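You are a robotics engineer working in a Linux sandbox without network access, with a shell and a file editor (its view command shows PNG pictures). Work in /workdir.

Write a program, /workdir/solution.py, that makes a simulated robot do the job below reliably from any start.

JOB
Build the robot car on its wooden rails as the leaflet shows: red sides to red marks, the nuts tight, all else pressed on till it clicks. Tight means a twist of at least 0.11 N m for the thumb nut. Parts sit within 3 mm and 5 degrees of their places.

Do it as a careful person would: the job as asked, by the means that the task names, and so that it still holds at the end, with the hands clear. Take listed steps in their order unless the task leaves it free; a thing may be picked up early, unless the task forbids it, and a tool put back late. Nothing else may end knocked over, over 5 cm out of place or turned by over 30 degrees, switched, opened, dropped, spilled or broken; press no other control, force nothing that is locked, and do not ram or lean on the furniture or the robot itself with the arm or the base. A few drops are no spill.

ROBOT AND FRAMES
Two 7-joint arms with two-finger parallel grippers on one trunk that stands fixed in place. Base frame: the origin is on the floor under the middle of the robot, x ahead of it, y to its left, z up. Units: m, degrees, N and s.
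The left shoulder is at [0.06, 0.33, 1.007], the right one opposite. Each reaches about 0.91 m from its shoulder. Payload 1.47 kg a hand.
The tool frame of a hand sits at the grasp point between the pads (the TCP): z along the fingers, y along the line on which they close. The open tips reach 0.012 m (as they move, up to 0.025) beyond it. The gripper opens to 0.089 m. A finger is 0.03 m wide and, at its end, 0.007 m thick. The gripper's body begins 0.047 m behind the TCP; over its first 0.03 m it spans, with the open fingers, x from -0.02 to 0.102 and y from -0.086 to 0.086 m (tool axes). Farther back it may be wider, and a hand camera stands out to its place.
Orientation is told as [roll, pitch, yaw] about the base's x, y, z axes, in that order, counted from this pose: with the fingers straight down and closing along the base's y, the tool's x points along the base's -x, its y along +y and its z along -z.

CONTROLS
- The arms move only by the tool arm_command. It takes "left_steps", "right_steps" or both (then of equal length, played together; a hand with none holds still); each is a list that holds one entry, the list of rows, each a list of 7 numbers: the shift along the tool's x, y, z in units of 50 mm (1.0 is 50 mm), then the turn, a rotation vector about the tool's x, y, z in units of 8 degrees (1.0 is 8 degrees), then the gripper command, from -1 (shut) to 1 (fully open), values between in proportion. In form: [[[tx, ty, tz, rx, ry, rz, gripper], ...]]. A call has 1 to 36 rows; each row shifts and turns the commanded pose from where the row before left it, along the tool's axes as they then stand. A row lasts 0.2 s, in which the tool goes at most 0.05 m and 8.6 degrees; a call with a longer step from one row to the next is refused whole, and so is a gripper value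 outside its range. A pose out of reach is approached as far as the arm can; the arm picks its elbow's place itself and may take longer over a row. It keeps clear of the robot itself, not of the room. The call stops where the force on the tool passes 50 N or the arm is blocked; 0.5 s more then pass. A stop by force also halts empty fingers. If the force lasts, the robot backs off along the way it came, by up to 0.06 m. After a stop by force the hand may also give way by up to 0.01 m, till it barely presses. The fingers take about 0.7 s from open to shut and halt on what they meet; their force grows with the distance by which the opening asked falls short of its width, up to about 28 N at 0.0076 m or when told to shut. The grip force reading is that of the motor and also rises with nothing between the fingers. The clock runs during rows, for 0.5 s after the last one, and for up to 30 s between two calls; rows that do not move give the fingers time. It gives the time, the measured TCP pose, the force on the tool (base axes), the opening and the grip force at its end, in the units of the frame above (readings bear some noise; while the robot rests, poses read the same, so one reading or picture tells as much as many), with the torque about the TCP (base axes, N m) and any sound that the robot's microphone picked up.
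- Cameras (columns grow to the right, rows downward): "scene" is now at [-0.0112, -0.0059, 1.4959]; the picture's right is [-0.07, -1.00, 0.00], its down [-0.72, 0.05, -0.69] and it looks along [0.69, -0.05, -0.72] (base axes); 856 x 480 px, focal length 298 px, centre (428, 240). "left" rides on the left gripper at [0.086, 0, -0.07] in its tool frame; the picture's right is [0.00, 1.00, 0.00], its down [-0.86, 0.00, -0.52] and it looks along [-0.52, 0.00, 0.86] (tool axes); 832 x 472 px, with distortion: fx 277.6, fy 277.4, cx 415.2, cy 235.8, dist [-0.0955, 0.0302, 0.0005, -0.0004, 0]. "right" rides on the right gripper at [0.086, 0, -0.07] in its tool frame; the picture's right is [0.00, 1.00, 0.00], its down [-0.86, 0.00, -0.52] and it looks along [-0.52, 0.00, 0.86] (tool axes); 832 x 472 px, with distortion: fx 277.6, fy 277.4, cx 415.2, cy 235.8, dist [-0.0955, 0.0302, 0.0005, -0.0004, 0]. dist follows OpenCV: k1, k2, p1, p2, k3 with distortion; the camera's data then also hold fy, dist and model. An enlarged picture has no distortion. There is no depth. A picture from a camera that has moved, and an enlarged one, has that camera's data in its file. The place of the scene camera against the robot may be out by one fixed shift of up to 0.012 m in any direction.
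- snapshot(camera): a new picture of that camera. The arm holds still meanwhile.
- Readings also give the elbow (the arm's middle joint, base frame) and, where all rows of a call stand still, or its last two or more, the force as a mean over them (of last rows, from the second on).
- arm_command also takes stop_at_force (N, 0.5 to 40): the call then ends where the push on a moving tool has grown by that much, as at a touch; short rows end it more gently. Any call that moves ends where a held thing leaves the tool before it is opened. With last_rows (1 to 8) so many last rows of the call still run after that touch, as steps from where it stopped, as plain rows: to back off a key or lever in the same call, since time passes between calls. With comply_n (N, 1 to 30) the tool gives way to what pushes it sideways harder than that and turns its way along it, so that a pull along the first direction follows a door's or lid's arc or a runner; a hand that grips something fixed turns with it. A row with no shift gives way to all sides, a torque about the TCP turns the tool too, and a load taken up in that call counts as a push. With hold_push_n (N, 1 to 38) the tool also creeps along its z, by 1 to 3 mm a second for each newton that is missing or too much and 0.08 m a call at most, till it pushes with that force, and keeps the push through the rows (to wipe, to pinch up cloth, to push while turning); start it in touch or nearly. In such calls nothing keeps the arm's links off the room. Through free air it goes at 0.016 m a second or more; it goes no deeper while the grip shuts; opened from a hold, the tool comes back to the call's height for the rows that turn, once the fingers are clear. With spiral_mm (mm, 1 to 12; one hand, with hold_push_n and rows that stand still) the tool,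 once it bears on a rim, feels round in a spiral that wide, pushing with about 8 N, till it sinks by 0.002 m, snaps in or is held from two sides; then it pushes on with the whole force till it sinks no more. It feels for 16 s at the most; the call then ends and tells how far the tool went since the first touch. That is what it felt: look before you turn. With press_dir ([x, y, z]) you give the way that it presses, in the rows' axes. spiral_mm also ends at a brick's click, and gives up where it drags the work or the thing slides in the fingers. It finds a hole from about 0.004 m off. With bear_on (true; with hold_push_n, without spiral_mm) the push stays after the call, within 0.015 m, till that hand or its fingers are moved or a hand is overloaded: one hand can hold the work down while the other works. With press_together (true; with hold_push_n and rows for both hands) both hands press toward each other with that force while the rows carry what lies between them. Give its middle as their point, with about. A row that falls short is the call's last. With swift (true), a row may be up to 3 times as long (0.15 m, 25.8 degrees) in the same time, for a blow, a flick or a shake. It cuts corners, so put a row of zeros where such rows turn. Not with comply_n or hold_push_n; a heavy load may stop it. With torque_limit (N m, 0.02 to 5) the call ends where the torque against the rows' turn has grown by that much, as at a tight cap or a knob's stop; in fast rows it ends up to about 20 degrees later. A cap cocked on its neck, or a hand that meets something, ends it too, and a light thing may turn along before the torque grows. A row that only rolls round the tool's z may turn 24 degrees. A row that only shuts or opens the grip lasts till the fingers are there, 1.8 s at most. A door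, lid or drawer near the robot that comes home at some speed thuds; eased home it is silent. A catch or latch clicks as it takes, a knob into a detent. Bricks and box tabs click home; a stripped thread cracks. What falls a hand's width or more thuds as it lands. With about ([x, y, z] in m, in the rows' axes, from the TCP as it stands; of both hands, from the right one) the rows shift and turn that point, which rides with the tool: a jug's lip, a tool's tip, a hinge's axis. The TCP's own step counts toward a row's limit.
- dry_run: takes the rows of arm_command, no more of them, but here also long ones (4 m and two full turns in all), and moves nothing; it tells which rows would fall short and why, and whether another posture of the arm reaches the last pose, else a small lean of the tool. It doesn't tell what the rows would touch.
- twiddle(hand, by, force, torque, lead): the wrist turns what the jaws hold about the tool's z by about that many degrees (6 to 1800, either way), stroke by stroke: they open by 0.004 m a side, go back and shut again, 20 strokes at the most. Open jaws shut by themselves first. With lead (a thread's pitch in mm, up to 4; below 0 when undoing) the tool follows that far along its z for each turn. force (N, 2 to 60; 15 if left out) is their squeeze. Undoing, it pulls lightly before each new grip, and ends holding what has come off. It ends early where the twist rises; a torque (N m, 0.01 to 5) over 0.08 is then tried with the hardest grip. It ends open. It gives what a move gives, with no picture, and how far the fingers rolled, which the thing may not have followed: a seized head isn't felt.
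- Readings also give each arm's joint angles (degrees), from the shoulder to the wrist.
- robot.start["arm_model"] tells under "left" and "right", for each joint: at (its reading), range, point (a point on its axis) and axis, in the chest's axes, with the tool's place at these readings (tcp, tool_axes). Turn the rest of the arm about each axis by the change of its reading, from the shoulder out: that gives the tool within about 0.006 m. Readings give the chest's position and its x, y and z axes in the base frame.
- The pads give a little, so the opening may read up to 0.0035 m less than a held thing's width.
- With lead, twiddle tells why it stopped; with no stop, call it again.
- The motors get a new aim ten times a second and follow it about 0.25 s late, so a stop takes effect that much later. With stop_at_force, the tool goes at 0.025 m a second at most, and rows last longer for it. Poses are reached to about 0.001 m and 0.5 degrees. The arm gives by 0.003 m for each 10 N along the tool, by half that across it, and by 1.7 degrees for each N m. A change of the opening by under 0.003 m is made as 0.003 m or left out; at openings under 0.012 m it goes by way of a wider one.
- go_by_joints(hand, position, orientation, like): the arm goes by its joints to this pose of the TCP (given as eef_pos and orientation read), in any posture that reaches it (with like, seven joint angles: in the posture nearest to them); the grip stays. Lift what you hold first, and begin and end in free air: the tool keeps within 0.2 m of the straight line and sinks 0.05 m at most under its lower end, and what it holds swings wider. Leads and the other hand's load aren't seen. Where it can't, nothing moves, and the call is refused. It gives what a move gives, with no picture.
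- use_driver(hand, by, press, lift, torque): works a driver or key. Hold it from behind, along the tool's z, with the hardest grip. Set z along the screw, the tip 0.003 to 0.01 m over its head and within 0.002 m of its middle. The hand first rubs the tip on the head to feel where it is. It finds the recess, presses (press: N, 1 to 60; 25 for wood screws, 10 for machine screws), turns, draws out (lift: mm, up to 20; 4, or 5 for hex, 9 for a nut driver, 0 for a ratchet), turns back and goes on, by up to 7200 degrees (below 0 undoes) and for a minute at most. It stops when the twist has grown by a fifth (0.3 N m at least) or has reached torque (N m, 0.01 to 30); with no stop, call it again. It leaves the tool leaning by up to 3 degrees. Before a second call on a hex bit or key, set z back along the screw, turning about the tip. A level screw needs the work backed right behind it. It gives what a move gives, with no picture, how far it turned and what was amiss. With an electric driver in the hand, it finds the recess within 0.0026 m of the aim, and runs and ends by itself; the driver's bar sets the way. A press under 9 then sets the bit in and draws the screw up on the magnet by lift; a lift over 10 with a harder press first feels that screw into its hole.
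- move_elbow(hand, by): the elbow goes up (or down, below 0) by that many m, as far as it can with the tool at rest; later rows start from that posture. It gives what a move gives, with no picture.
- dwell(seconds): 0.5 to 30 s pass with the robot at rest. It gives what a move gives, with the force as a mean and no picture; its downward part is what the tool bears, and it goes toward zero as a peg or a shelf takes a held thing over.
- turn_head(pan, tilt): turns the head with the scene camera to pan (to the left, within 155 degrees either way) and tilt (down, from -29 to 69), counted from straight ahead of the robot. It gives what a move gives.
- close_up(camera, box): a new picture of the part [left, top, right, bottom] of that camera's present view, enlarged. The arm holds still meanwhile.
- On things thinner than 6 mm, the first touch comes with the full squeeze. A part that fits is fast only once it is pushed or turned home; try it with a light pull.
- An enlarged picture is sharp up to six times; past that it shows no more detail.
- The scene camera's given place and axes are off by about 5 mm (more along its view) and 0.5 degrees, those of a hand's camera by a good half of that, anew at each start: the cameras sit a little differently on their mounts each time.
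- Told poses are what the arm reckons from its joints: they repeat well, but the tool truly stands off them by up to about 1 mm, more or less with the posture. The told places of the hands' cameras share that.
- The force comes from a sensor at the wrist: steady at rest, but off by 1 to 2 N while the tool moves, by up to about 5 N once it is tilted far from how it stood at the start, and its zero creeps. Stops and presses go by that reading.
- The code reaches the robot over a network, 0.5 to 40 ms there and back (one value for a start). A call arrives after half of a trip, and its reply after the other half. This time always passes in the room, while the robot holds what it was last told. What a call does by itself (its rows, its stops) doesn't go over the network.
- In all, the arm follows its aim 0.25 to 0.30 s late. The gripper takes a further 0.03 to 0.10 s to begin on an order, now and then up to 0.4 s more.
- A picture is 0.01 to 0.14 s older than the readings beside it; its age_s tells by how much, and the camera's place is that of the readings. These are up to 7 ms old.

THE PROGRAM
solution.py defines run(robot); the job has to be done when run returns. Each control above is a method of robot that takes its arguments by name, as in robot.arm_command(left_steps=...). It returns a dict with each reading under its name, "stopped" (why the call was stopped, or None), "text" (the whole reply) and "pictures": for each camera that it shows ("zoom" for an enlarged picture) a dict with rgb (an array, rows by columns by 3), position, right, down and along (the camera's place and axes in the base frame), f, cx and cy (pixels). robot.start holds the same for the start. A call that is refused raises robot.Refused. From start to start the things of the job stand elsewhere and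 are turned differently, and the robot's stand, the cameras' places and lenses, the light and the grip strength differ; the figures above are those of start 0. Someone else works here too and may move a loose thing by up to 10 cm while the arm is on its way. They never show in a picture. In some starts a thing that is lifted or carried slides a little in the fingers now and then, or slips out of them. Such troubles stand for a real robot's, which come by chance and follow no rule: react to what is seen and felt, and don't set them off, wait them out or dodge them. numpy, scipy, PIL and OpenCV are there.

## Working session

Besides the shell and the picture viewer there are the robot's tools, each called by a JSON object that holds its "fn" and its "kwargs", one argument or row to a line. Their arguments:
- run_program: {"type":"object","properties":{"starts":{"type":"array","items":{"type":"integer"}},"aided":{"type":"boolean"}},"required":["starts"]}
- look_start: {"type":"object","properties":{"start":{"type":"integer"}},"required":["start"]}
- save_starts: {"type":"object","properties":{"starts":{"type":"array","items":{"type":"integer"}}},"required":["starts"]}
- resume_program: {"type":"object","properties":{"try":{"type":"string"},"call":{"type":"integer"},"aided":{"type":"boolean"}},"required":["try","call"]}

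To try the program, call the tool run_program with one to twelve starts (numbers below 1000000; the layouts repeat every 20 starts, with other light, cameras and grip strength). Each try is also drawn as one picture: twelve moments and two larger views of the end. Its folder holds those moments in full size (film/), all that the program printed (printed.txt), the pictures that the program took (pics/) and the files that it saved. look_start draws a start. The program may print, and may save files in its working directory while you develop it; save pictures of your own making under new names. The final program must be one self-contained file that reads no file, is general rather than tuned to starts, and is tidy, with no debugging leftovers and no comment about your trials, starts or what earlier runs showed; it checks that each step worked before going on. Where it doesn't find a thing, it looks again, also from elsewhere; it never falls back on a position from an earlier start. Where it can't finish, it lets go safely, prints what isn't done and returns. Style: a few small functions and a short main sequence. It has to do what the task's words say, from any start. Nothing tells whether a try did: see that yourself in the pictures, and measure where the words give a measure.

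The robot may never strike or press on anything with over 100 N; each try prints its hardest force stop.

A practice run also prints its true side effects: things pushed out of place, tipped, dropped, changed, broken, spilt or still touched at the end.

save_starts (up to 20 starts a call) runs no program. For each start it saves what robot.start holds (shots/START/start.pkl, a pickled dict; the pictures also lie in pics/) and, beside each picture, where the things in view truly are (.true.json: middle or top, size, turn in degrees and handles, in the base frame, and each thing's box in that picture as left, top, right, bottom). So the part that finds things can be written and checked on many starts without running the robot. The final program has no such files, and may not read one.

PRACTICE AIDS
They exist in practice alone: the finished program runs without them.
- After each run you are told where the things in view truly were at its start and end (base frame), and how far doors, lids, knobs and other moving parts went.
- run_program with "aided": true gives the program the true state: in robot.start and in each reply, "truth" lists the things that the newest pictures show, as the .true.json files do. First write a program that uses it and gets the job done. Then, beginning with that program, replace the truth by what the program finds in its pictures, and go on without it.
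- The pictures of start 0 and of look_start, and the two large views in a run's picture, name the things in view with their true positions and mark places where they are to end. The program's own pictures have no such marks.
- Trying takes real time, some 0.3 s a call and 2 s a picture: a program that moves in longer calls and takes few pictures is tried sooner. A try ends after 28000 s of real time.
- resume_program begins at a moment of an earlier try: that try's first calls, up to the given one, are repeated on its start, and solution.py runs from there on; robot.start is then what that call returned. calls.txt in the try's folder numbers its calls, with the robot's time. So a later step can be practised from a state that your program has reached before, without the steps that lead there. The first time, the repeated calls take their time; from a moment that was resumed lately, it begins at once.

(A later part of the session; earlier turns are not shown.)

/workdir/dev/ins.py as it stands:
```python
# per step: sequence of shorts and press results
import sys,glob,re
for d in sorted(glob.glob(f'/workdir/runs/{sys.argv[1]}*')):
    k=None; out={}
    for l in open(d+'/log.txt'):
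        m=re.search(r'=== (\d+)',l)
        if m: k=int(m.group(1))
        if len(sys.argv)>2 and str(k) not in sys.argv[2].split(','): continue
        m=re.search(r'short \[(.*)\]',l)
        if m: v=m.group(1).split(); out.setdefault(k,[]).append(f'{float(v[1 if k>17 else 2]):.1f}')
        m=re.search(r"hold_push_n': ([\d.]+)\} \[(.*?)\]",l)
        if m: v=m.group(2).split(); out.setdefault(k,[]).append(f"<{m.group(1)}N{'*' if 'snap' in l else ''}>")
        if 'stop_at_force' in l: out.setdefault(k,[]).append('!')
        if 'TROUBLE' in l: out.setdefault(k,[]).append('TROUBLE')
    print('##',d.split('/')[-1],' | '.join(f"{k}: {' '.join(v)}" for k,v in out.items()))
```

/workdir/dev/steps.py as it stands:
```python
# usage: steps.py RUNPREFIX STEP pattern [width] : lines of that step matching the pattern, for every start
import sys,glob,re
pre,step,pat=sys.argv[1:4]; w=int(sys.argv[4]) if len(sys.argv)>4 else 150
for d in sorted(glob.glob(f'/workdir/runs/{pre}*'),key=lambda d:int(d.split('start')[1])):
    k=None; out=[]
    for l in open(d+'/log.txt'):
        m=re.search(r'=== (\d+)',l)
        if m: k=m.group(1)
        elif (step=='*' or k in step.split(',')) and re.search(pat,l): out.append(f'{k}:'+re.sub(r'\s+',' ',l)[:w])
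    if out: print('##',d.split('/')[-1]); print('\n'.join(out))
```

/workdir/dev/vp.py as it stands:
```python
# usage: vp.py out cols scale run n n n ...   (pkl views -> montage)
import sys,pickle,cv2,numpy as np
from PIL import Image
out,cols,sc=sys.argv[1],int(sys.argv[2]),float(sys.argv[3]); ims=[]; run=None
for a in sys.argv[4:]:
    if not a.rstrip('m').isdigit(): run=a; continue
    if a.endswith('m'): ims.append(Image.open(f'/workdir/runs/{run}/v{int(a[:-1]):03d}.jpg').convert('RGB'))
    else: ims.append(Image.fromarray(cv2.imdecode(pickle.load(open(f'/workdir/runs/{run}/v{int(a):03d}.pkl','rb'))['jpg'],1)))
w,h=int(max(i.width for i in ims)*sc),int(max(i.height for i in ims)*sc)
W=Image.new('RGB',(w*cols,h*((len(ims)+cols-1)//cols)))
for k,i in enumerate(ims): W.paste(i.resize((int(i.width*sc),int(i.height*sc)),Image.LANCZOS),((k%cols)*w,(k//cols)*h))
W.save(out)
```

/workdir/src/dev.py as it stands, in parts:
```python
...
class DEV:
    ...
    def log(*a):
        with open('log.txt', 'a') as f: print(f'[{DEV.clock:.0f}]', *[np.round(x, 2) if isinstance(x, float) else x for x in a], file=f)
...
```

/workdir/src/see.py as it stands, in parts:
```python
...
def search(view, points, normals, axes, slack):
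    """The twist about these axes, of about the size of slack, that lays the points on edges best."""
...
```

{"fn": "run_program", "kwargs": {
  "starts": [20,21,22,23,29,30,33,34]
}}

```text
start 20: the program ran to its end; ended at 1474 s after 729 calls; force stops 0; side effects: none; picture: runs/030_start20/film.png
truly, at the start (base frame, m): gear motor middle [0.606, 0.085, 0.762], turned 177.0 degrees; gear motor middle [0.606, -0.195, 0.762], turned 3.0 degrees; long spacer middle [0.712, 0.08, 0.769], turned -90.0 degrees; long spacer middle [0.712, -0.19, 0.769], turned -90.0 degrees; long spacer middle [0.712, 0.13, 0.769], turned -90.0 degrees; long spacer middle [0.712, -0.24, 0.769], turned -90.0 degrees; upper deck middle [0.774, 0.235, 0.77], turned -90.0 degrees; motor strap middle [0.587, 0.15, 0.763], turned -90.0 degrees; motor strap middle [0.587, -0.26, 0.763], turned -90.0 degrees; green power pack middle [0.652, -0.27, 0.765], turned -90.0 degrees; motor driver unit middle [0.652, 0.16, 0.764], turned -90.0 degrees; headlight bar middle [0.586, -0.355, 0.764], turned -90.0 degrees; thumb nut middle [0.747, -0.32, 0.757], turned -90.0 degrees; thumb nut middle [0.747, -0.37, 0.757], turned -90.0 degrees; thumb nut middle [0.697, -0.32, 0.757], turned -90.0 degrees; thumb nut middle [0.697, -0.37, 0.757], turned -90.0 degrees
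truly, at the end (base frame, m): gear motor middle [0.755, -0.015, 0.795], turned -124.0 degrees; gear motor middle [0.755, -0.095, 0.795], turned -58.0 degrees; long spacer middle [0.672, -0.01, 0.802], turned -82.0 degrees; long spacer middle [0.672, -0.1, 0.802], turned -69.0 degrees; long spacer middle [0.8, -0.017, 0.802], turned -90.0 degrees; long spacer middle [0.8, -0.093, 0.802], turned -95.0 degrees; upper deck middle [0.736, -0.055, 0.827], turned -90.0 degrees; motor strap middle [0.758, -0.02, 0.798], turned -90.0 degrees; motor strap middle [0.758, -0.09, 0.798], turned -90.0 degrees; green power pack middle [0.702, -0.055, 0.799], turned -90.0 degrees; motor driver unit middle [0.667, -0.055, 0.799], turned -90.0 degrees; headlight bar middle [0.635, -0.055, 0.798], turned -90.0 degrees; thumb nut middle [0.8, -0.093, 0.833], turned -60.0 degrees; thumb nut middle [0.672, -0.1, 0.833], turned -89.0 degrees; thumb nut middle [0.8, -0.017, 0.833], turned -136.0 degrees; thumb nut middle [0.672, -0.01, 0.833], turned -34.0 degrees
FAILED 17 antenna no antenna is to be seen

start 21: the program ran to its end; ended at 1466 s after 710 calls; force stops 0; side effects: none; picture: runs/030_start21/film.png
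truly, at the start (base frame, m): gear motor middle [0.606, 0.085, 0.762], turned 177.0 degrees; gear motor middle [0.606, -0.195, 0.762], turned 3.0 degrees; long spacer middle [0.712, 0.08, 0.769], turned -90.0 degrees; long spacer middle [0.712, -0.19, 0.769], turned -90.0 degrees; long spacer middle [0.712, 0.13, 0.769], turned -90.0 degrees; long spacer middle [0.712, -0.24, 0.769], turned -90.0 degrees; upper deck middle [0.774, 0.235, 0.77], turned -90.0 degrees; motor strap middle [0.587, 0.15, 0.763], turned -90.0 degrees; motor strap middle [0.587, -0.26, 0.763], turned -90.0 degrees; green power pack middle [0.652, -0.27, 0.765], turned -90.0 degrees; motor driver unit middle [0.652, 0.16, 0.764], turned -90.0 degrees; headlight bar middle [0.586, -0.355, 0.764], turned -90.0 degrees; thumb nut middle [0.747, -0.32, 0.757], turned -90.0 degrees; thumb nut middle [0.747, -0.37, 0.757], turned -90.0 degrees; thumb nut middle [0.697, -0.32, 0.757], turned -90.0 degrees; thumb nut middle [0.697, -0.37, 0.757], turned -90.0 degrees
truly, at the end (base frame, m): gear motor middle [0.755, -0.015, 0.795], turned -123.0 degrees; gear motor middle [0.755, -0.095, 0.795], turned -58.0 degrees; long spacer middle [0.672, -0.01, 0.802], turned -90.0 degrees; long spacer middle [0.672, -0.101, 0.802], turned -104.0 degrees; long spacer middle [0.8, -0.018, 0.802], turned -92.0 degrees; long spacer middle [0.8, -0.094, 0.802], turned -98.0 degrees; upper deck middle [0.736, -0.056, 0.827], turned -90.0 degrees; motor strap middle [0.758, -0.02, 0.798], turned -90.0 degrees; motor strap middle [0.758, -0.09, 0.798], turned -90.0 degrees; green power pack middle [0.702, -0.055, 0.8], turned -90.0 degrees; motor driver unit middle [0.667, -0.055, 0.799], turned -89.0 degrees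; headlight bar middle [0.635, -0.056, 0.798], turned -90.0 degrees; thumb nut middle [0.8, -0.093, 0.833], turned -94.0 degrees; thumb nut middle [0.672, -0.1, 0.833], turned -87.0 degrees; thumb nut middle [0.8, -0.017, 0.833], turned -81.0 degrees; thumb nut middle [0.672, -0.01, 0.833], turned -93.0 degrees
FAILED 17 antenna the left arm does not reach that far

start 22: the program ran to its end; ended at 1186 s after 634 calls; force stops 1, the hardest at 50 N; side effects: none; picture: runs/030_start22/film.png
truly, at the start (base frame, m): gear motor middle [0.607, 0.085, 0.762], turned 177.0 degrees; gear motor middle [0.606, -0.195, 0.762], turned 3.0 degrees; long spacer middle [0.712, 0.08, 0.769], turned -90.0 degrees; long spacer middle [0.712, -0.19, 0.769], turned -90.0 degrees; long spacer middle [0.712, 0.13, 0.769], turned -90.0 degrees; long spacer middle [0.712, -0.24, 0.769], turned -90.0 degrees; upper deck middle [0.774, 0.235, 0.77], turned -90.0 degrees; motor strap middle [0.587, 0.15, 0.763], turned -90.0 degrees; motor strap middle [0.587, -0.26, 0.763], turned -90.0 degrees; green power pack middle [0.652, -0.27, 0.765], turned -90.0 degrees; motor driver unit middle [0.652, 0.16, 0.764], turned -90.0 degrees; headlight bar middle [0.586, -0.355, 0.764], turned -90.0 degrees; thumb nut middle [0.747, -0.32, 0.757], turned -90.0 degrees; thumb nut middle [0.747, -0.37, 0.757], turned -90.0 degrees; thumb nut middle [0.697, -0.32, 0.757], turned -90.0 degrees; thumb nut middle [0.697, -0.37, 0.757], turned -90.0 degrees
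truly, at the end (base frame, m): gear motor middle [0.757, -0.013, 0.795], turned 90.0 degrees; gear motor middle [0.757, -0.095, 0.795], turned 91.0 degrees; long spacer middle [0.673, -0.01, 0.802], turned -79.0 degrees; long spacer middle [0.674, -0.1, 0.802], turned -101.0 degrees; long spacer middle [0.801, -0.016, 0.802], turned -86.0 degrees; long spacer middle [0.802, -0.092, 0.802], turned -95.0 degrees; upper deck middle [0.738, -0.055, 0.827], turned -90.0 degrees; motor strap middle [0.759, -0.019, 0.798], turned -89.0 degrees; motor strap middle [0.76, -0.089, 0.798], turned -90.0 degrees; green power pack middle [0.703, -0.054, 0.8], turned -89.0 degrees; motor driver unit middle [0.668, -0.055, 0.799], turned -90.0 degrees; headlight bar middle [0.636, -0.055, 0.798], turned -89.0 degrees; thumb nut middle [0.802, -0.092, 0.833], turned -59.0 degrees; thumb nut middle [0.674, -0.1, 0.833], turned -93.0 degrees; thumb nut middle [0.801, -0.016, 0.833], turned -137.0 degrees; thumb nut middle [0.673, -0.01, 0.833], turned -85.0 degrees

start 23: the program ran to its end; ended at 1089 s after 572 calls; force stops 0; side effects: none; picture: runs/030_start23/film.png
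truly, at the start (base frame, m): gear motor middle [0.607, 0.085, 0.762], turned 177.0 degrees; gear motor middle [0.606, -0.195, 0.762], turned 3.0 degrees; long spacer middle [0.712, 0.08, 0.769], turned -90.0 degrees; long spacer middle [0.712, -0.19, 0.769], turned -90.0 degrees; long spacer middle [0.712, 0.13, 0.769], turned -90.0 degrees; long spacer middle [0.712, -0.24, 0.769], turned -90.0 degrees; upper deck middle [0.774, 0.235, 0.77], turned -90.0 degrees; motor strap middle [0.587, 0.15, 0.763], turned -90.0 degrees; motor strap middle [0.587, -0.26, 0.763], turned -90.0 degrees; green power pack middle [0.652, -0.27, 0.765], turned -90.0 degrees; motor driver unit middle [0.652, 0.16, 0.764], turned -90.0 degrees; headlight bar middle [0.586, -0.355, 0.764], turned -90.0 degrees; thumb nut middle [0.747, -0.32, 0.757], turned -90.0 degrees; thumb nut middle [0.747, -0.37, 0.757], turned -90.0 degrees; thumb nut middle [0.697, -0.32, 0.757], turned -90.0 degrees; thumb nut middle [0.697, -0.37, 0.757], turned -90.0 degrees
truly, at the end (base frame, m): gear motor middle [0.755, -0.015, 0.795], turned -121.0 degrees; gear motor middle [0.755, -0.095, 0.795], turned -58.0 degrees; long spacer middle [0.672, -0.01, 0.802], turned -90.0 degrees; long spacer middle [0.672, -0.1, 0.802], turned -111.0 degrees; long spacer middle [0.8, -0.017, 0.802], turned -86.0 degrees; long spacer middle [0.8, -0.093, 0.802], turned -86.0 degrees; upper deck middle [0.736, -0.054, 0.827], turned -90.0 degrees; motor strap middle [0.758, -0.02, 0.798], turned -90.0 degrees; motor strap middle [0.758, -0.09, 0.798], turned -90.0 degrees; green power pack middle [0.702, -0.055, 0.799], turned -90.0 degrees; motor driver unit middle [0.667, -0.055, 0.799], turned -90.0 degrees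; headlight bar middle [0.634, -0.055, 0.798], turned -90.0 degrees; thumb nut middle [0.8, -0.093, 0.833], turned -134.0 degrees; thumb nut middle [0.672, -0.1, 0.833], turned -102.0 degrees; thumb nut middle [0.8, -0.017, 0.833], turned -92.0 degrees; thumb nut middle [0.672, -0.01, 0.833], turned -11.0 degrees
FAILED 17 antenna no antenna is to be seen

start 29: the program ran to its end; ended at 1851 s after 869 calls; force stops 0; side effects: none; picture: runs/030_start29/film.png
truly, at the start (base frame, m): gear motor middle [0.607, 0.085, 0.762], turned 177.0 degrees; gear motor middle [0.606, -0.195, 0.762], turned 3.0 degrees; long spacer middle [0.712, 0.08, 0.769], turned -90.0 degrees; long spacer middle [0.712, -0.19, 0.769], turned -90.0 degrees; long spacer middle [0.712, 0.13, 0.769], turned -90.0 degrees; long spacer middle [0.712, -0.24, 0.769], turned -90.0 degrees; upper deck middle [0.774, 0.235, 0.77], turned -90.0 degrees; motor strap middle [0.587, 0.15, 0.763], turned -90.0 degrees; motor strap middle [0.587, -0.26, 0.763], turned -90.0 degrees; green power pack middle [0.652, -0.27, 0.765], turned -90.0 degrees; motor driver unit middle [0.652, 0.16, 0.764], turned -90.0 degrees; headlight bar middle [0.586, -0.355, 0.764], turned -90.0 degrees; thumb nut middle [0.747, -0.32, 0.757], turned -90.0 degrees; thumb nut middle [0.747, -0.37, 0.757], turned -90.0 degrees; thumb nut middle [0.697, -0.32, 0.757], turned -90.0 degrees; thumb nut middle [0.697, -0.37, 0.757], turned -90.0 degrees
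truly, at the end (base frame, m): gear motor middle [0.757, -0.013, 0.795], turned 91.0 degrees; gear motor middle [0.758, -0.094, 0.795], turned 90.0 degrees; long spacer middle [0.674, -0.01, 0.802], turned -69.0 degrees; long spacer middle [0.675, -0.1, 0.802], turned -110.0 degrees; long spacer middle [0.802, -0.016, 0.802], turned -92.0 degrees; long spacer middle [0.802, -0.092, 0.802], turned -96.0 degrees; upper deck middle [0.738, -0.055, 0.828], turned -89.0 degrees; motor strap middle [0.76, -0.019, 0.798], turned -90.0 degrees; motor strap middle [0.76, -0.089, 0.798], turned -90.0 degrees; green power pack middle [0.704, -0.054, 0.799], turned -90.0 degrees; motor driver unit middle [0.669, -0.055, 0.799], turned -90.0 degrees; headlight bar middle [0.637, -0.055, 0.798], turned -90.0 degrees; thumb nut middle [0.802, -0.092, 0.833], turned -90.0 degrees; thumb nut middle [0.674, -0.1, 0.833], turned -140.0 degrees; thumb nut middle [0.802, -0.016, 0.833], turned -93.0 degrees; thumb nut middle [0.673, -0.01, 0.833], turned -84.0 degrees

start 30: the program ran to its end; ended at 2177 s after 987 calls; force stops 0; side effects: none; picture: runs/030_start30/film.png
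truly, at the start (base frame, m): gear motor middle [0.607, 0.085, 0.762], turned 177.0 degrees; gear motor middle [0.606, -0.195, 0.762], turned 3.0 degrees; long spacer middle [0.712, 0.08, 0.769], turned -90.0 degrees; long spacer middle [0.712, -0.19, 0.769], turned -90.0 degrees; long spacer middle [0.712, 0.13, 0.769], turned -90.0 degrees; long spacer middle [0.712, -0.24, 0.769], turned -90.0 degrees; upper deck middle [0.774, 0.235, 0.77], turned -90.0 degrees; motor strap middle [0.587, 0.15, 0.763], turned -90.0 degrees; motor strap middle [0.587, -0.26, 0.763], turned -90.0 degrees; green power pack middle [0.652, -0.27, 0.765], turned -90.0 degrees; motor driver unit middle [0.652, 0.16, 0.764], turned -90.0 degrees; headlight bar middle [0.586, -0.355, 0.764], turned -90.0 degrees; thumb nut middle [0.747, -0.32, 0.757], turned -90.0 degrees; thumb nut middle [0.747, -0.37, 0.757], turned -90.0 degrees; thumb nut middle [0.697, -0.32, 0.757], turned -90.0 degrees; thumb nut middle [0.697, -0.37, 0.757], turned -90.0 degrees
truly, at the end (base frame, m): gear motor middle [0.756, -0.015, 0.795], turned -123.0 degrees; gear motor middle [0.756, -0.096, 0.795], turned -58.0 degrees; long spacer middle [0.673, -0.011, 0.802], turned -67.0 degrees; long spacer middle [0.673, -0.101, 0.802], turned -97.0 degrees; long spacer middle [0.801, -0.018, 0.802], turned -113.0 degrees; long spacer middle [0.801, -0.094, 0.802], turned -95.0 degrees; upper deck middle [0.737, -0.056, 0.827], turned -90.0 degrees; motor strap middle [0.759, -0.021, 0.798], turned -90.0 degrees; motor strap middle [0.759, -0.091, 0.798], turned -90.0 degrees; green power pack middle [0.703, -0.056, 0.799], turned -90.0 degrees; motor driver unit middle [0.668, -0.056, 0.799], turned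 -90.0 degrees; headlight bar middle [0.636, -0.056, 0.798], turned -90.0 degrees; thumb nut middle [0.801, -0.094, 0.833], turned -93.0 degrees; thumb nut middle [0.673, -0.101, 0.833], turned -91.0 degrees; thumb nut middle [0.801, -0.018, 0.833], turned -82.0 degrees; thumb nut middle [0.673, -0.011, 0.833], turned -101.0 degrees
FAILED 17 antenna no antenna is to be seen

start 33: the program ran to its end; ended at 1281 s after 519 calls; force stops 0; side effects: none; picture: runs/030_start33/film.png
truly, at the start (base frame, m): gear motor middle [0.607, 0.085, 0.762], turned 177.0 degrees; gear motor middle [0.606, -0.195, 0.762], turned 3.0 degrees; long spacer middle [0.712, 0.08, 0.769], turned -90.0 degrees; long spacer middle [0.712, -0.19, 0.769], turned -90.0 degrees; long spacer middle [0.712, 0.13, 0.769], turned -90.0 degrees; long spacer middle [0.712, -0.24, 0.769], turned -90.0 degrees; upper deck middle [0.774, 0.235, 0.77], turned -90.0 degrees; motor strap middle [0.587, 0.15, 0.763], turned -90.0 degrees; motor strap middle [0.587, -0.26, 0.763], turned -90.0 degrees; green power pack middle [0.652, -0.27, 0.765], turned -90.0 degrees; motor driver unit middle [0.652, 0.16, 0.764], turned -90.0 degrees; headlight bar middle [0.586, -0.355, 0.764], turned -90.0 degrees; thumb nut middle [0.747, -0.32, 0.757], turned -90.0 degrees; thumb nut middle [0.747, -0.37, 0.757], turned -90.0 degrees; thumb nut middle [0.697, -0.32, 0.757], turned -90.0 degrees; thumb nut middle [0.697, -0.37, 0.757], turned -90.0 degrees
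truly, at the end (base frame, m): gear motor middle [0.755, -0.016, 0.795], turned -122.0 degrees; gear motor middle [0.755, -0.096, 0.795], turned -58.0 degrees; long spacer middle [0.713, 0.08, 0.769], turned -90.0 degrees; long spacer middle [0.713, -0.19, 0.769], turned -90.0 degrees; long spacer middle [0.713, 0.13, 0.769], turned -90.0 degrees; long spacer middle [0.713, -0.24, 0.769], turned -90.0 degrees; upper deck middle [0.775, 0.234, 0.77], turned -90.0 degrees; motor strap middle [0.758, -0.021, 0.798], turned -90.0 degrees; motor strap middle [0.758, -0.091, 0.798], turned -90.0 degrees; green power pack middle [0.702, -0.056, 0.799], turned -90.0 degrees; motor driver unit middle [0.667, -0.056, 0.799], turned -90.0 degrees; headlight bar middle [0.619, 0.079, 0.757], turned 105.0 degrees; thumb nut middle [0.747, -0.32, 0.757], turned -90.0 degrees; thumb nut middle [0.747, -0.37, 0.757], turned -90.0 degrees; thumb nut middle [0.698, -0.32, 0.757], turned -90.0 degrees; thumb nut middle [0.698, -0.37, 0.757], turned -90.0 degrees
FAILED 6 headlight bar too many attempts

start 34: the program ran to its end; ended at 1752 s after 814 calls; force stops 0; side effects: none; picture: runs/030_start34/film.png
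truly, at the start (base frame, m): gear motor middle [0.607, 0.085, 0.762], turned 177.0 degrees; gear motor middle [0.606, -0.195, 0.762], turned 3.0 degrees; long spacer middle [0.712, 0.08, 0.769], turned -90.0 degrees; long spacer middle [0.712, -0.19, 0.769], turned -90.0 degrees; long spacer middle [0.712, 0.13, 0.769], turned -90.0 degrees; long spacer middle [0.712, -0.24, 0.769], turned -90.0 degrees; upper deck middle [0.774, 0.235, 0.77], turned -90.0 degrees; motor strap middle [0.587, 0.15, 0.763], turned -90.0 degrees; motor strap middle [0.587, -0.26, 0.763], turned -90.0 degrees; green power pack middle [0.652, -0.27, 0.765], turned -90.0 degrees; motor driver unit middle [0.652, 0.16, 0.764], turned -90.0 degrees; headlight bar middle [0.586, -0.355, 0.764], turned -90.0 degrees; thumb nut middle [0.747, -0.32, 0.757], turned -90.0 degrees; thumb nut middle [0.747, -0.37, 0.757], turned -90.0 degrees; thumb nut middle [0.697, -0.32, 0.757], turned -90.0 degrees; thumb nut middle [0.697, -0.37, 0.757], turned -90.0 degrees
truly, at the end (base frame, m): gear motor middle [0.755, -0.015, 0.795], turned -123.0 degrees; gear motor middle [0.755, -0.096, 0.795], turned -58.0 degrees; long spacer middle [0.672, -0.011, 0.802], turned -90.0 degrees; long spacer middle [0.672, -0.101, 0.802], turned -112.0 degrees; long spacer middle [0.8, -0.018, 0.802], turned -90.0 degrees; long spacer middle [0.8, -0.094, 0.802], turned -79.0 degrees; upper deck middle [0.736, -0.056, 0.827], turned -90.0 degrees; motor strap middle [0.758, -0.021, 0.798], turned -90.0 degrees; motor strap middle [0.758, -0.091, 0.798], turned -90.0 degrees; green power pack middle [0.702, -0.056, 0.799], turned -90.0 degrees; motor driver unit middle [0.667, -0.056, 0.799], turned -91.0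 degrees; headlight bar middle [0.634, -0.055, 0.798], turned -90.0 degrees; thumb nut middle [0.8, -0.094, 0.833], turned -81.0 degrees; thumb nut middle [0.672, -0.101, 0.833], turned -40.0 degrees; thumb nut middle [0.8, -0.018, 0.833], turned -20.0 degrees; thumb nut middle [0.672, -0.011, 0.833], turned -98.0 degrees
FAILED 17 antenna the left arm does not reach that far
```

```bash
cd /workdir; tail -3 /tmp/load.txt; sed -n 10p /tmp/load.txt; pkill -f loadavg; python3 dev/steps.py 030 '*' 'TROUBLE|FAILED' 110 | awk '{k=$1; sub(/\[.*/,"",k); $1=""; print k,$0}' | uniq -c | cut -c1-130; python3 dev/steps.py 030_start23 17 'find|inspect' 170 | head -12
```

```text
05:44:10 0.63 1.00 2.70 3/131 6526 3
05:45:10 0.23 0.82 2.52 1/131 6579 1
05:46:10 1.03 0.96 2.46 4/133 6588 1
04:49:05 2.14 2.83 2.01 5/170 6225 17
      1 ##  030_start20
      1 5:  TROUBLE motor driver the motor driver has moved
      1 5:  TROUBLE motor driver the motor driver does not click
      1 10:  TROUBLE spacer the spacer does not go in
      1 17:  TROUBLE antenna the antenna does not sit in the fingers as it should
      1 17:  FAILED 17 antenna no antenna is to be seen
      1 ##  030_start21
      1 8:  TROUBLE spacer the spacer does not sit in its place
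      3 17:  TROUBLE antenna the antenna does not sit in the fingers as it should
      1 17:  FAILED 17 antenna the left arm does not reach that far
      1 ##  030_start22
      2 17:  TROUBLE antenna the antenna does not sit in the fingers as it should
      1 ##  030_start23
      1 17:  TROUBLE antenna the antenna does not sit in the fingers as it should
      1 17:  FAILED 17 antenna no antenna is to be seen
      1 ##  030_start29
      1 15:  TROUBLE thumb nut the part has slipped out of the fingers
      5 17:  TROUBLE antenna the antenna does not sit in the fingers as it should
      1 ##  030_start30
      8 17:  TROUBLE antenna the antenna does not sit in the fingers as it should
      1 17:  FAILED 17 antenna no antenna is to be seen
      1 ##  030_start33
      1 4:  TROUBLE power pack the part has slipped out of the fingers
      2 6:  TROUBLE headlight bar the right arm does not reach that far
      1 6:  TROUBLE headlight bar there is no way to take the headlight bar
      1 6:  FAILED 6 headlight bar too many attempts
      1 ##  030_start34
      1 1:  TROUBLE right motor the right motor has moved
      6 17:  TROUBLE antenna the antenna does not sit in the fingers as it should
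      1 17:  FAILED 17 antenna the left arm does not reach that far
## 030_start23
17:[797] find antenna 135 7 0.79[ 818. -345. 796.] 0.79[ 818. -345. 796.] 0.31[805. 92. 796.] 0.40[494. 137. 796.] 
17:[809] inspect 137 [0.73, 0.11, 0.62] [ 818.93 -344.3 795.55] up +z tilt 0 x@-180 0.73 
17:[844] find antenna 145 17 0.40[746. -30. 757.] 0.38[739. -31. 757.] 0.39[735. -78. 757.] 0.32[759. -31. 757.] 
17:[880] inspect 147 [0.16, 0.27, 0.31] [714.04 -63.46 770.39] up +x tilt 19 z@-2 0.31 
17:[889] inspect 149 [0.19, 0.28, 0.29] [724.55 -63.08 773.65] up +y tilt 38 z@-3 0.29 
17:[902] inspect 151 [0.17, 0.24, 0.25] [708.11 -42.56 771.08] up +y tilt 45 z@178 0.25 
17:[914] inspect 153 [0.17, 0.27, 0.3] [701.62 -63.22 775.22] up -x tilt 37 z@-2 0.3 
17:[927] inspect 155 [0.18, 0.23, 0.22] [720.68 -43.68 756.93] up +y tilt 0 z@1 0.23 
17:[936] find antenna 157 10 0.34[767. -2. 787.] 0.35[759. 3. 810.] 0.35[738. -78. 757.] 0.31[ 797. -191. 825.] 
17:[958] inspect 159 [0.12, 0.15, 0.12] [785.61 -10.01 756.93] up -y tilt 0 z@-178 0.15 
17:[967] inspect 161 [0.13, 0.13, 0.13] [787.03 -11.82 756.93] up -y tilt 0 z@-177 0.14 
```

```bash
cd /workdir; python3 dev/steps.py 030_start23 17 'look|slid|sight|down|grip' 150 | head -8;  python3 dev/steps.py 030_start30 17 'slid|sight|down' 150 | head -8; python3 dev/steps.py 030_start33 6 'inspect|plan|dry|TROUBLE|down|reach' 200 | head -24; python3 dev/steps.py 030_start22 '*' '50 N|limit' 200;  python3 dev/steps.py 030_start20 5 . 170 | head -40
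```

```text
## 030_start23
17:[819] look 139 [ 0.21 -0.11 -0.01] 0.99 
17:[822] gripped 7.9 8.0 28.1 [-0.1 0.2 -0.9] [-0.66 -0.49 0.02] 
17:[828] slid 140 [-0.09 0.13 0.26 0.32 -0.07 0.28] [1.0] 
17:[828] sight 140 car [719.14 -53.93 783.92 -0.02 0.14 0.05] 0.91 121 off [ -0.15 -29.64 23.34 0.36 -0.12 -0.3 ] 
17:[830] slid 141 [-0. 0. 0. -0. 0. 0.] [0.0, 0.0] 
17:[835] slid 142 [ 0.23 -0.07 0.53 0.1 1.03 0.09] [0.93] 
17:[837] down [ 0.93 -0.19 6.66] [ 0.5 0.2 -0.6] 
## 030_start30
17:[796] slid 139 [-0.55 0.04 -0.49 0.01 -0.02 -0.01] [1.0] 
17:[796] sight 139 car [721.19 -55.75 782.9 -0.01 0.07 0.01] 0.88 121 off [ -0.7 -29.41 24.03 -0.13 -0.21 -0.12] 
17:[798] slid 140 [ 0. 0. -0. 0. 0. -0.] [0.0, 0.0] 
17:[802] slid 141 [-0.13 0.15 0.16 -0.08 0.09 -0.11] [0.67, 0.71] 
17:[806] down [-0.17 0.08 0.03] [ 0.1 -0.5 2.4] 
17:[958] slid 165 [ 0.04 -0.05 0.22 -0.42 -0.05 -0.38] [1.0] 
17:[958] sight 165 car [721.07 -55.5 783.14 -0.01 0.08 -0.08] 0.9 122 off [ -1.13 -31.64 24.79 -0.66 -0.14 0.24] 
## 030_start33
6:[338] inspect 61 [0.75, 0.63, 0.74] [ 586.63 -355.2 771.07] up -z tilt 0 x@-0 0.76 
6:[338] plan right 9.12 w 76.0 at (602,-355,780 lean -30 yaw -0 roll -0) to (array([ 640., -260.]), 'up +x tilt 0 z@-75') (638,-251,774 lean 60 yaw -75 roll 0) 
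6:[375] down [ 0.71 -0.26 10.07] [ 0.8 -1.9 3.4] 
6:[403] inspect 67 [0.34, 0.62, 0.7] [ 640.64 -262.87 757.21] up +x tilt 9 z@104 0.7 
6:[403] plan right 5.88 w 23.0 at (641,-267,782 lean -0 yaw 14 roll -9) to (array([ 620., -200.]), 'up +x tilt 0 z@-0') (620,-199,784 lean 0 yaw -90 roll -0) 
6:[434] down [-0.05 0.16 -1.86] [-0.3 0. -0.6] 
6:[468] inspect 73 [0.32, 0.67, 0.62] [ 619.53 -206.24 757.12] up +x tilt 0 z@-1 0.7 
6:[468] plan right 6.23 w 30.0 at (598,-206,779 lean 0 yaw -1 roll -0) to (array([620., 80.]), 'up +x tilt 0 z@-0') (598,80,781 lean 0 yaw -0 roll 0) 
6:[468] dry right hand would fall short: row 5, 6 (row 5: the arm would meet the other arm; short by 0.009 m and 0.0 degrees; another posture of the arm reaches the last pose) 
6:[468] plan right 6.37 w 76.0 at (604,-206,774 lean 15 yaw -1 roll -0) to (array([620., 80.]), 'up +x tilt 0 z@-0') (605,80,776 lean 15 yaw -0 roll 0) 
6:[468] dry right hand would fall short: row 5, 6 (row 5: the arm would meet the other arm; short by 0.013 m and 0.0 degrees; another posture of the arm reaches the last pose) 
6:[468] plan right 6.43 w 30.0 at (598,-206,780 lean 0 yaw -1 roll -0) to (array([620., 80.]), 'up +x tilt 0 z@15') (599,74,782 lean 0 yaw 15 roll 0) 
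6:[494] r {} [600.08 69.03 879.23] F [-0.4 -0.5 -1.4] T [ 0.08 -0.07 0.01] gap 30.0 {'right hand out of reach, approached as far as the arm can': 'row 16 (row 16: the arm would meet the other arm; short
6:[494] TROUBLE headlight bar the right arm does not reach that far 
6:[501] down [-0.6 -0.11 -0.87] [ 0. -0.1 -0.4] 
6:[535] inspect 81 [0.34, 0.72, 0.69] [ 619.54 -206.42 757.87] up +x tilt 0 z@-0 0.72 
6:[535] plan right 6.06 w 76.0 at (620,-206,774 lean 30 yaw -0 roll 0) to (array([620., 80.]), 'up +x tilt 0 z@-0') (621,80,774 lean 30 yaw -0 roll 0) 
6:[568] down [-0.76 -0.51 -1.77] [ 0.1 -0.6 0.7] 
6:[595] inspect 87 [0.3, 0.81, 0.69] [620.12 79.28 757.87] up +x tilt 0 z@0 0.81 
6:[595] plan left 5.78 w 30.0 at (598,79,779 lean 0 yaw 0 roll 0) to (array([620., 160.]), 'up +x tilt 0 z@-0') (598,160,779 lean 0 yaw -0 roll 0) 
6:[627] down [0.4 0.69 2.48] [0. 0.5 0.2] 
6:[653] inspect 93 [0.29, 0.82, 0.72] [619.69 160.33 757.87] up +x tilt 0 z@0 0.82 
6:[653] plan left 5.9 w 30.0 at (598,160,777 lean 0 yaw 0 roll 0) to (array([600., 60.]), 'up +x tilt 0 z@-0') (578,60,777 lean 0 yaw -0 roll 0) 
## 030_start22
18:[1109] r {'hold_push_n': 20, 'bear_on': True} [715.34 -90.01 846.23] F [-2.8 -0.2 1.9] T [-0.04 -0.31 0.01] gap 0.0 in row 6 (right hand): the force on the tool passed its limit at 50 {} 
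## 030_start20
5:[246] find motor driver 45 2 0.91[653. 160. 763.] 0.90[653. 160. 763.] 
5:[253] inspect 47 [0.75, 0.74, 0.73] [653.63 160.18 762.57] up +z tilt 0 x@0 0.76 
5:[253] plan left 0.0 w 42.0 at (652,160,781 lean 20 yaw 0 roll 0) to seat (664,-54,818 lean 20 yaw 0 roll -0) 
5:[263] look 49 [-0.01 1.53 -0.04] 0.01 
5:[263] TROUBLE motor driver the motor driver has moved 
5:[266] car 50 0.62 [719.04 -54.22 783.87 0.12 0.04 -0.1 ] 0.96 
5:[266] find motor driver 52 2 0.81[675. 250. 763.] 0.80[675. 250. 763.] 
5:[274] inspect 54 [0.87, 0.86, 0.8] [676.03 249.88 763.07] up +z tilt 0 x@49 0.87 
5:[274] plan left 0.12 w 42.0 at (675,248,782 lean 20 yaw 49 roll 0) to seat (665,-54,818 lean 20 yaw -0 roll 0) 
5:[284] look 56 [-0.02 0.16 0.24] 0.93 
5:[287] gripped 42.8 42.0 28.2 [ 0.2 -0.7 1. ] [ 0.33 -0.31 1.2 ] 
5:[293] slid 57 [-0.19 0.73 0.58 1.83 4.15 -2.25] [0.56, 0.59] 
5:[293] sight 57 car [719.2 -53.9 783.99 -0.03 0.05 -0.06] 0.9 155 off [ 0.5 -1.21 60.61 0.84 -4.28 2.73] 
5:[296] slid 58 [ 0.04 -0.16 -0.82 0.25 -3.74 -0.17] [0.61, 0.68] 
5:[296] sight 58 car [721.56 -53.87 784.02 -0.06 -0.04 -0.05] 0.8 202 off [-2.97 0.64 9.63 0.52 3.73 0.37] 
5:[301] short [0.23 0.61 1.22] 
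5:[301] short [0.23 0.61 1.22] 
5:[302] l {'hold_push_n': 14} [669.43 -53.62 812.97] F [-2.7 1.6 12. ] T [ 0.09 -0.04 0.07] gap 42.4 {} 
5:[302] short [ 1.96 -1.21 -5.24] 
5:[302] short [ 1.96 -1.21 -5.24] 
5:[304] TROUBLE motor driver the motor driver does not click 
5:[309] slid 59 [ 1.05 -0.04 -1.17 0.51 -2.51 2.08] [0.85] 
5:[312] l {'stop_at_force': 2.5} [673.34 249.11 780.58] F [ 0.2 -0.1 0.7] T [0.03 0.05 0.04] gap 42.4 in row 8 (left hand): the force on the tool changed by as much as w {}
5:[312] down [0.28 0.41 0.29] [ 0.2 -0.1 0.7] 
5:[319] car 60 0.64 [718.48 -54.38 783.94 0.11 0.07 -0.07] 0.97 
5:[319] find motor driver 62 2 0.84[675. 251. 763.] 0.83[675. 251. 763.] 
5:[329] inspect 64 [0.88, 0.86, 0.79] [675.26 250.89 763.14] up +z tilt 0 x@47 0.88 
5:[329] plan left 0.11 w 42.0 at (674,249,782 lean 20 yaw 47 roll 0) to seat (664,-54,818 lean 20 yaw -0 roll 0) 
5:[337] look 66 [0.06 0.43 0.07] 0.9 
5:[341] gripped 42.0 42.0 28.2 [ 0. -0.8 0.8] [ 0.51 -0.41 0.96] 
5:[347] slid 67 [ 0.15 -0.39 -0.07 -1.13 0.06 0.26] [0.9] 
5:[347] sight 67 car [718.8 -53.98 784.19 -0.04 0.05 -0.03] 0.89 158 off [ 0.08 -0.29 61.32 -0.87 -0.18 -0.44] 
5:[350] slid 68 [-0.26 0.03 0.2 -0.1 -0.08 -0.05] [0.84, 0.89] 
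5:[350] sight 68 car [719.05 -53.97 783.97 -0.05 0.04 -0.05] 0.82 207 off [-0.43 0.03 7.84 -0.48 -0.13 -0.4 ] 
5:[354] short [-0.19 0.42 1.36] 
5:[354] short [-0.19 0.42 1.36] 
5:[356] l {'hold_push_n': 14} [665.38 -55.25 818.02] F [-5.7 3.9 13.1] T [ 0.24 0.21 -0.06] gap 42.0 {} 
5:[356] short [ 0.49 -0.49 -0.53] 
5:[357] l {'hold_push_n': 22} [665.18 -55.35 818.22] F [-11.6 7. 22.7] T [ 0.44 0.33 -0.02] gap 42.0 {'heard': 'snap'} 
```

```bash
cd /workdir; python3 dev/vp.py /tmp/m.png 3 0.72 030_start23 140m 141 030_start20 56m 57m 58m 030_start33 61m 62m 030_start20 67m 030_start23 145; python3 dev/steps.py 030_start22 18 . 170 | tail -14 | head -9; python3 dev/ins.py 030_start20 10; python3 dev/steps.py 030_start21 8 'check|inspect|short' 150
```

```text
18:[1085] look 185 [ 0.37 -0.34 -0.52] 0.95 
18:[1088] gripped 62.1 62.0 27.8 [0.1 0.3 1.1] [ 0.14 -0.28 -0.06] 
18:[1092] slid 186 [-0.01 -0.02 -0.16 0.01 0.16 0.07] [0.98] 
18:[1092] sight 186 car [718.71 -54.76 782.79 -0.05 0. -0.07] 0.97 118 off [-0.3 16.12 83.97 0.38 0.22 -0.3 ] 
18:[1096] slid 187 [-0.13 -0. 0.11 -0.04 0.13 0.06] [0.91] 
18:[1096] sight 187 car [718.71 -54.76 782.79 0. 0. -0.07] 0.0 277 off [ 0.67 14.5 -0.41 -0.06 -0.21 0.26] 
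18:[1101] short [0.29 3.49 0.15] 
18:[1108] r {'stop_at_force': 4} [714.14 -91.01 846.13] F [-2.1 -0.1 0.3] T [-0.05 -0.3 0. ] gap 0.0 in row 7 (right hand): the force on the tool changed by as much as {} 
18:[1109] r {'hold_push_n': 20, 'bear_on': True} [715.34 -90.01 846.23] F [-2.8 -0.2 1.9] T [-0.04 -0.31 0.01] gap 0.0 in row 6 (right hand): the force on the tool passed it
## 030_start20 10: ! 50.3 <3.5N> 49.8 <3.5N> 49.5 <3.5N> 49.4 <3.5N> 49.4 ! 50.1 <3.5N> 49.6 <3.5N> 49.3 <3.5N> 49.4 <3.5N> 49.2 ! 50.0 <3.5N> 49.4 <3.5N> 49.5 <3.5N> 49.3 <3.5N> 49.5 TROUBLE ! ! ! ! 44.8 44.8 2.9 2.9
## 030_start21
8:[397] inspect 69 [0.58, 0.57, 0.64] [ 715.81 -239.51 767.45] up -z tilt 6 x@-52 0.64 
8:[419] short [ 0.01 0.17 47.47] 
8:[419] short [ 0.01 0.17 47.47] 
8:[420] short [ 0.31 0.17 47.17] 
8:[421] short [ 0.51 0.07 47.17] 
8:[428] check 74 [ 0.34 0.98 -0.27 -1.24 0.41 -0.02] 0.37 car [719.95 -53.75 782.63 -0. -0.01 -0.2 ] 0.85 
8:[453] inspect 79 [0.23, 0.37, 0.76] [780.68 -98.09 810.14] up -y tilt 8 z@-167 0.76 
8:[521] inspect 85 [0.71, 0.7, 0.62] [ 601.4 -160.62 768.51] up +z tilt 0 x@-88 0.71 
8:[544] short [-0.02 -0.22 45.69] 
8:[544] short [-0.02 -0.22 45.69] 
8:[547] short [-0.22 -0.33 1.79] 
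8:[547] short [-0.22 -0.33 1.79] 
8:[552] check 90 [-0.31 -0.09 0.48 0.13 -0.28 -0. ] 1.0 car [720.46 -54.33 784.8 0.01 -0. 0.01] 0.91 
```

View /tmp/m.png

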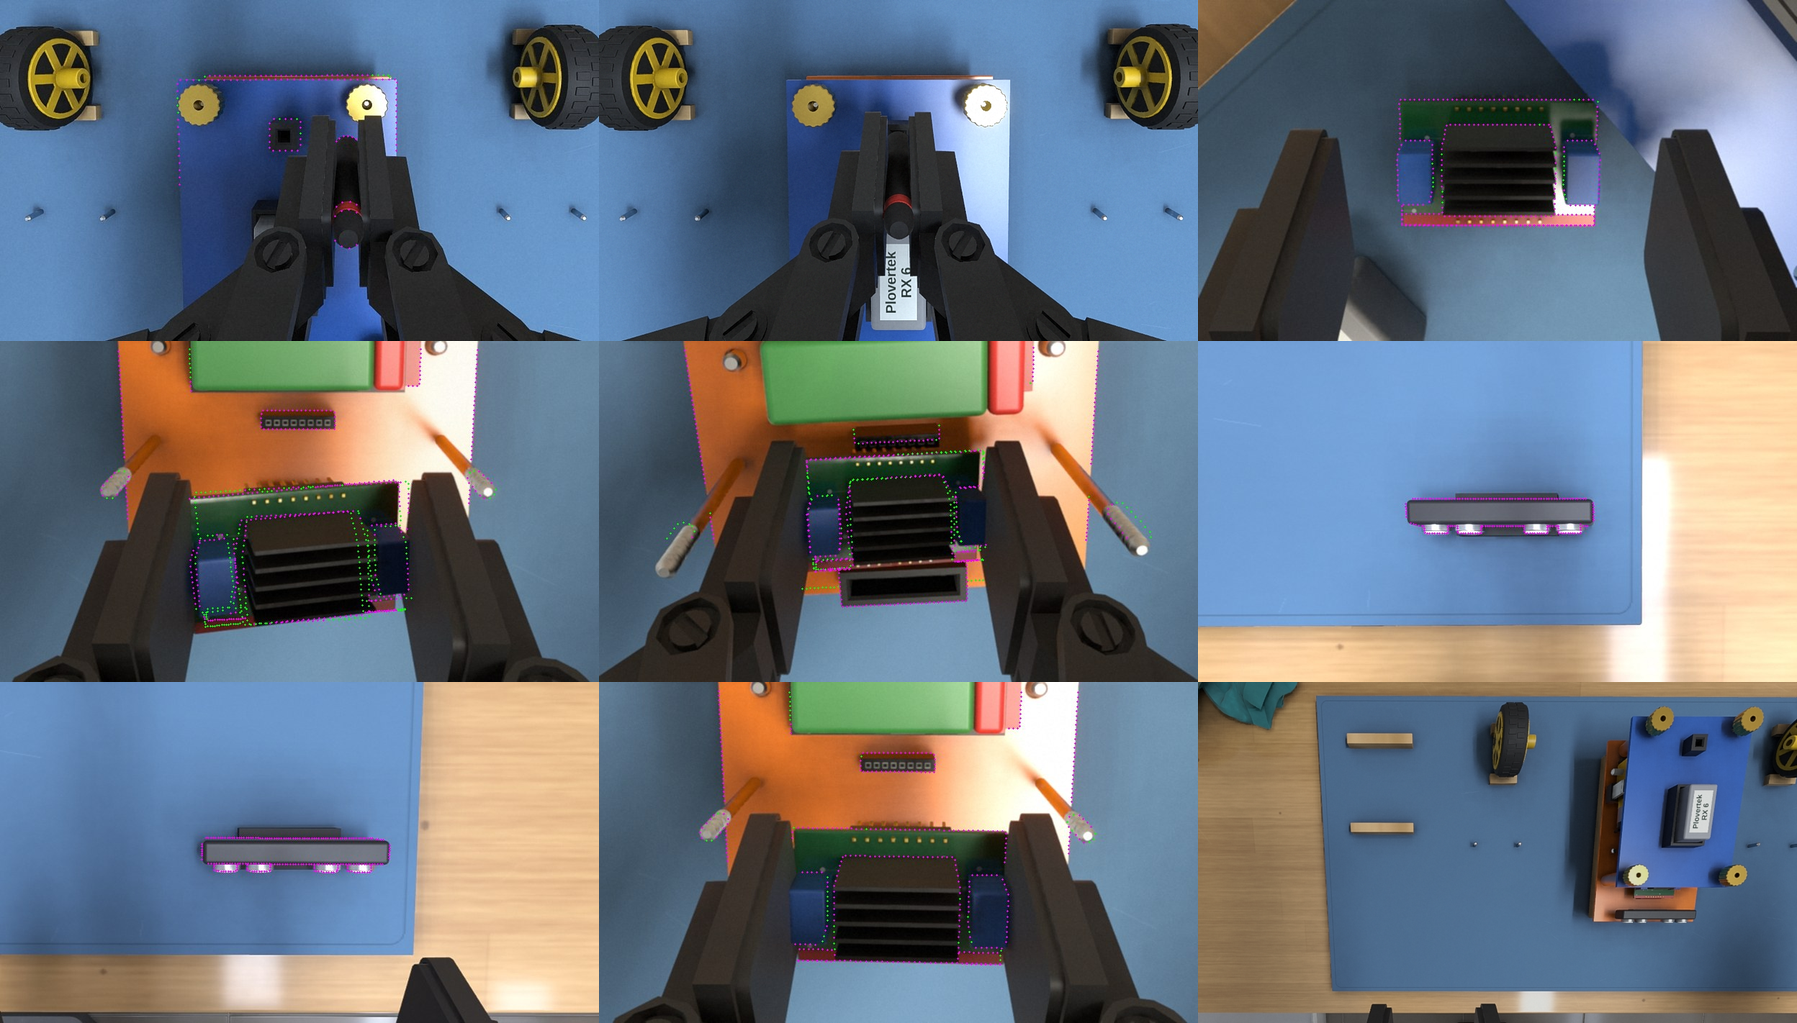

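```bash
cd /workdir
for s in 20 23 30 21 34; do python3 dev/steps.py 030_start$s 17 'find ' 60 | tail -1; done; python3 dev/steps.py 030_start20 10 'inspect|slid|sight' 150 | head -8
python3 - <<'E'
import re,glob,numpy as np,collections
F=collections.defaultdict(list); C=collections.defaultdict(list)
for d in glob.glob('/workdir/runs/030*'):
    n=0
    for l in open(d+'/log.txt'):
        m=re.search(r'=== (\d+)',l)
        if m: k=int(m.group(1))
        m=re.search(r'slid \d+ \[.*?\] \[(.*)\]',l)
        if m: F[k].append(max(map(float,m.group(1).split(','))))
        m=re.search(r'sight \d+ car \[.*?\] ([\d.]+) (\d+)',l)
        if m: C[k].append((float(m.group(1)),int(m.group(2))))
for k in sorted(F): print(k,'part',np.sort(F[k])[:4],'car',np.sort([c[0] for c in C[k]])[:4],'n',np.sort([c[1] for c in C[k]])[:2])
E
```

```text
17:[1397] find antenna 230 20 0.49[719. -67. 757.] 0.44[718. -6
17:[1012] find antenna 169 20 0.44[725. -67. 757.] 0.40[731. -6
17:[2105] find antenna 350 20 0.47[727. -68. 757.] 0.48[720. -6
17:[1397] find antenna 230 11 0.52[629. -89. 756.] 0.52[630. -8
17:[1702] find antenna 283 14 0.31[764. -9. 784.] 0.54[629. -85
## 030_start20
10:[546] inspect 102 [0.61, 0.61, 0.65] [ 715.03 -186.84 767.84] up -z tilt 9 x@38 0.65 
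10:[562] slid 105 [ 0.57 0.01 0.97 -0. 0.31 -0.01] [1.0] 
10:[562] sight 105 car [719.56 -54.15 783.25 0.01 -0.03 0.28] 0.99 158 off [ 0.94 -0.18 64.22 0. -0.33 -0.23] 
10:[564] slid 106 [-0.08 -0. 0.05 -0. 0.18 -0. ] [1.0] 
10:[564] sight 106 car [719.74 -53.99 783.19 0.03 -0.01 0.28] 0.98 161 off [-0.1 0.52 53.45 0.04 -0.04 0.27] 
10:[580] slid 107 [-0.19 0.09 -0.08 0.01 -0.09 -0.02] [0.97] 
10:[580] sight 107 car [719.42 -54.25 783.21 0.03 0.01 0.26] 0.98 161 off [-1.69 0.28 53.42 -0.08 0.37 0.28] 
0 part [0.96 0.96 0.98 0.99] car [0.79 0.81 0.82 0.84] n [122 127]
1 part [0.97 0.98 0.98 0.98] car [0.81 0.84 0.87 0.88] n [111 113]
2 part [0.97 0.99 0.99 0.99] car [0.76 0.79 0.79 0.81] n [145 176]
3 part [0.98 0.99 0.99 0.99] car [0.8  0.82 0.82 0.86] n [164 167]
4 part [0.9  0.93 0.93 0.94] car [0.96 0.96 0.97 0.97] n [204 205]
5 part [0.59 0.68 0.76 0.77] car [0.79 0.8  0.81 0.82] n [152 153]
6 part [0.79 0.79 0.84 0.84] car [0.81 0.82 0.82 0.82] n [102 102]
7 part [1. 1. 1. 1.] car [0.7 0.7 0.7 0.7] n [ 97 107]
8 part [0.95 0.98 0.98 0.98] car [0.82 0.83 0.87 0.88] n [109 110]
9 part [0.95 0.95 1.   1.  ] car [0.96 0.97 0.97 0.98] n [127 130]
10 part [0.9  0.95 0.97 0.97] car [0.84 0.93 0.95 0.95] n [141 156]
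11 part [0.95 0.95 0.97 0.97] car [0. 0. 0. 0.] n [53 54]
12 part [0.91 0.91 0.92 0.92] car [0.72 0.76 0.76 0.77] n [108 111]
13 part [0.95 0.95 0.97 0.97] car [0.77 0.85 0.88 0.88] n [88 89]
14 part [0.87 0.88 0.88 0.89] car [0.87 0.92 0.94 0.97] n [82 82]
15 part [0.9  0.94 0.94 0.95] car [0.89 0.89 0.92 0.92] n [80 80]
16 part [0.97 0.99 0.99 0.99] car [0.97 0.99 0.99 0.99] n [106 106]
17 part [0. 0. 0. 0.] car [0.88 0.88 0.88 0.88] n [110 114]
18 part [0.91 0.93 0.96 0.98] car [0.   0.   0.84 0.97] n [118 134]
19 part [0.84 0.86 0.92 0.93] car [0.   0.   0.82 0.94] n [139 141]
```

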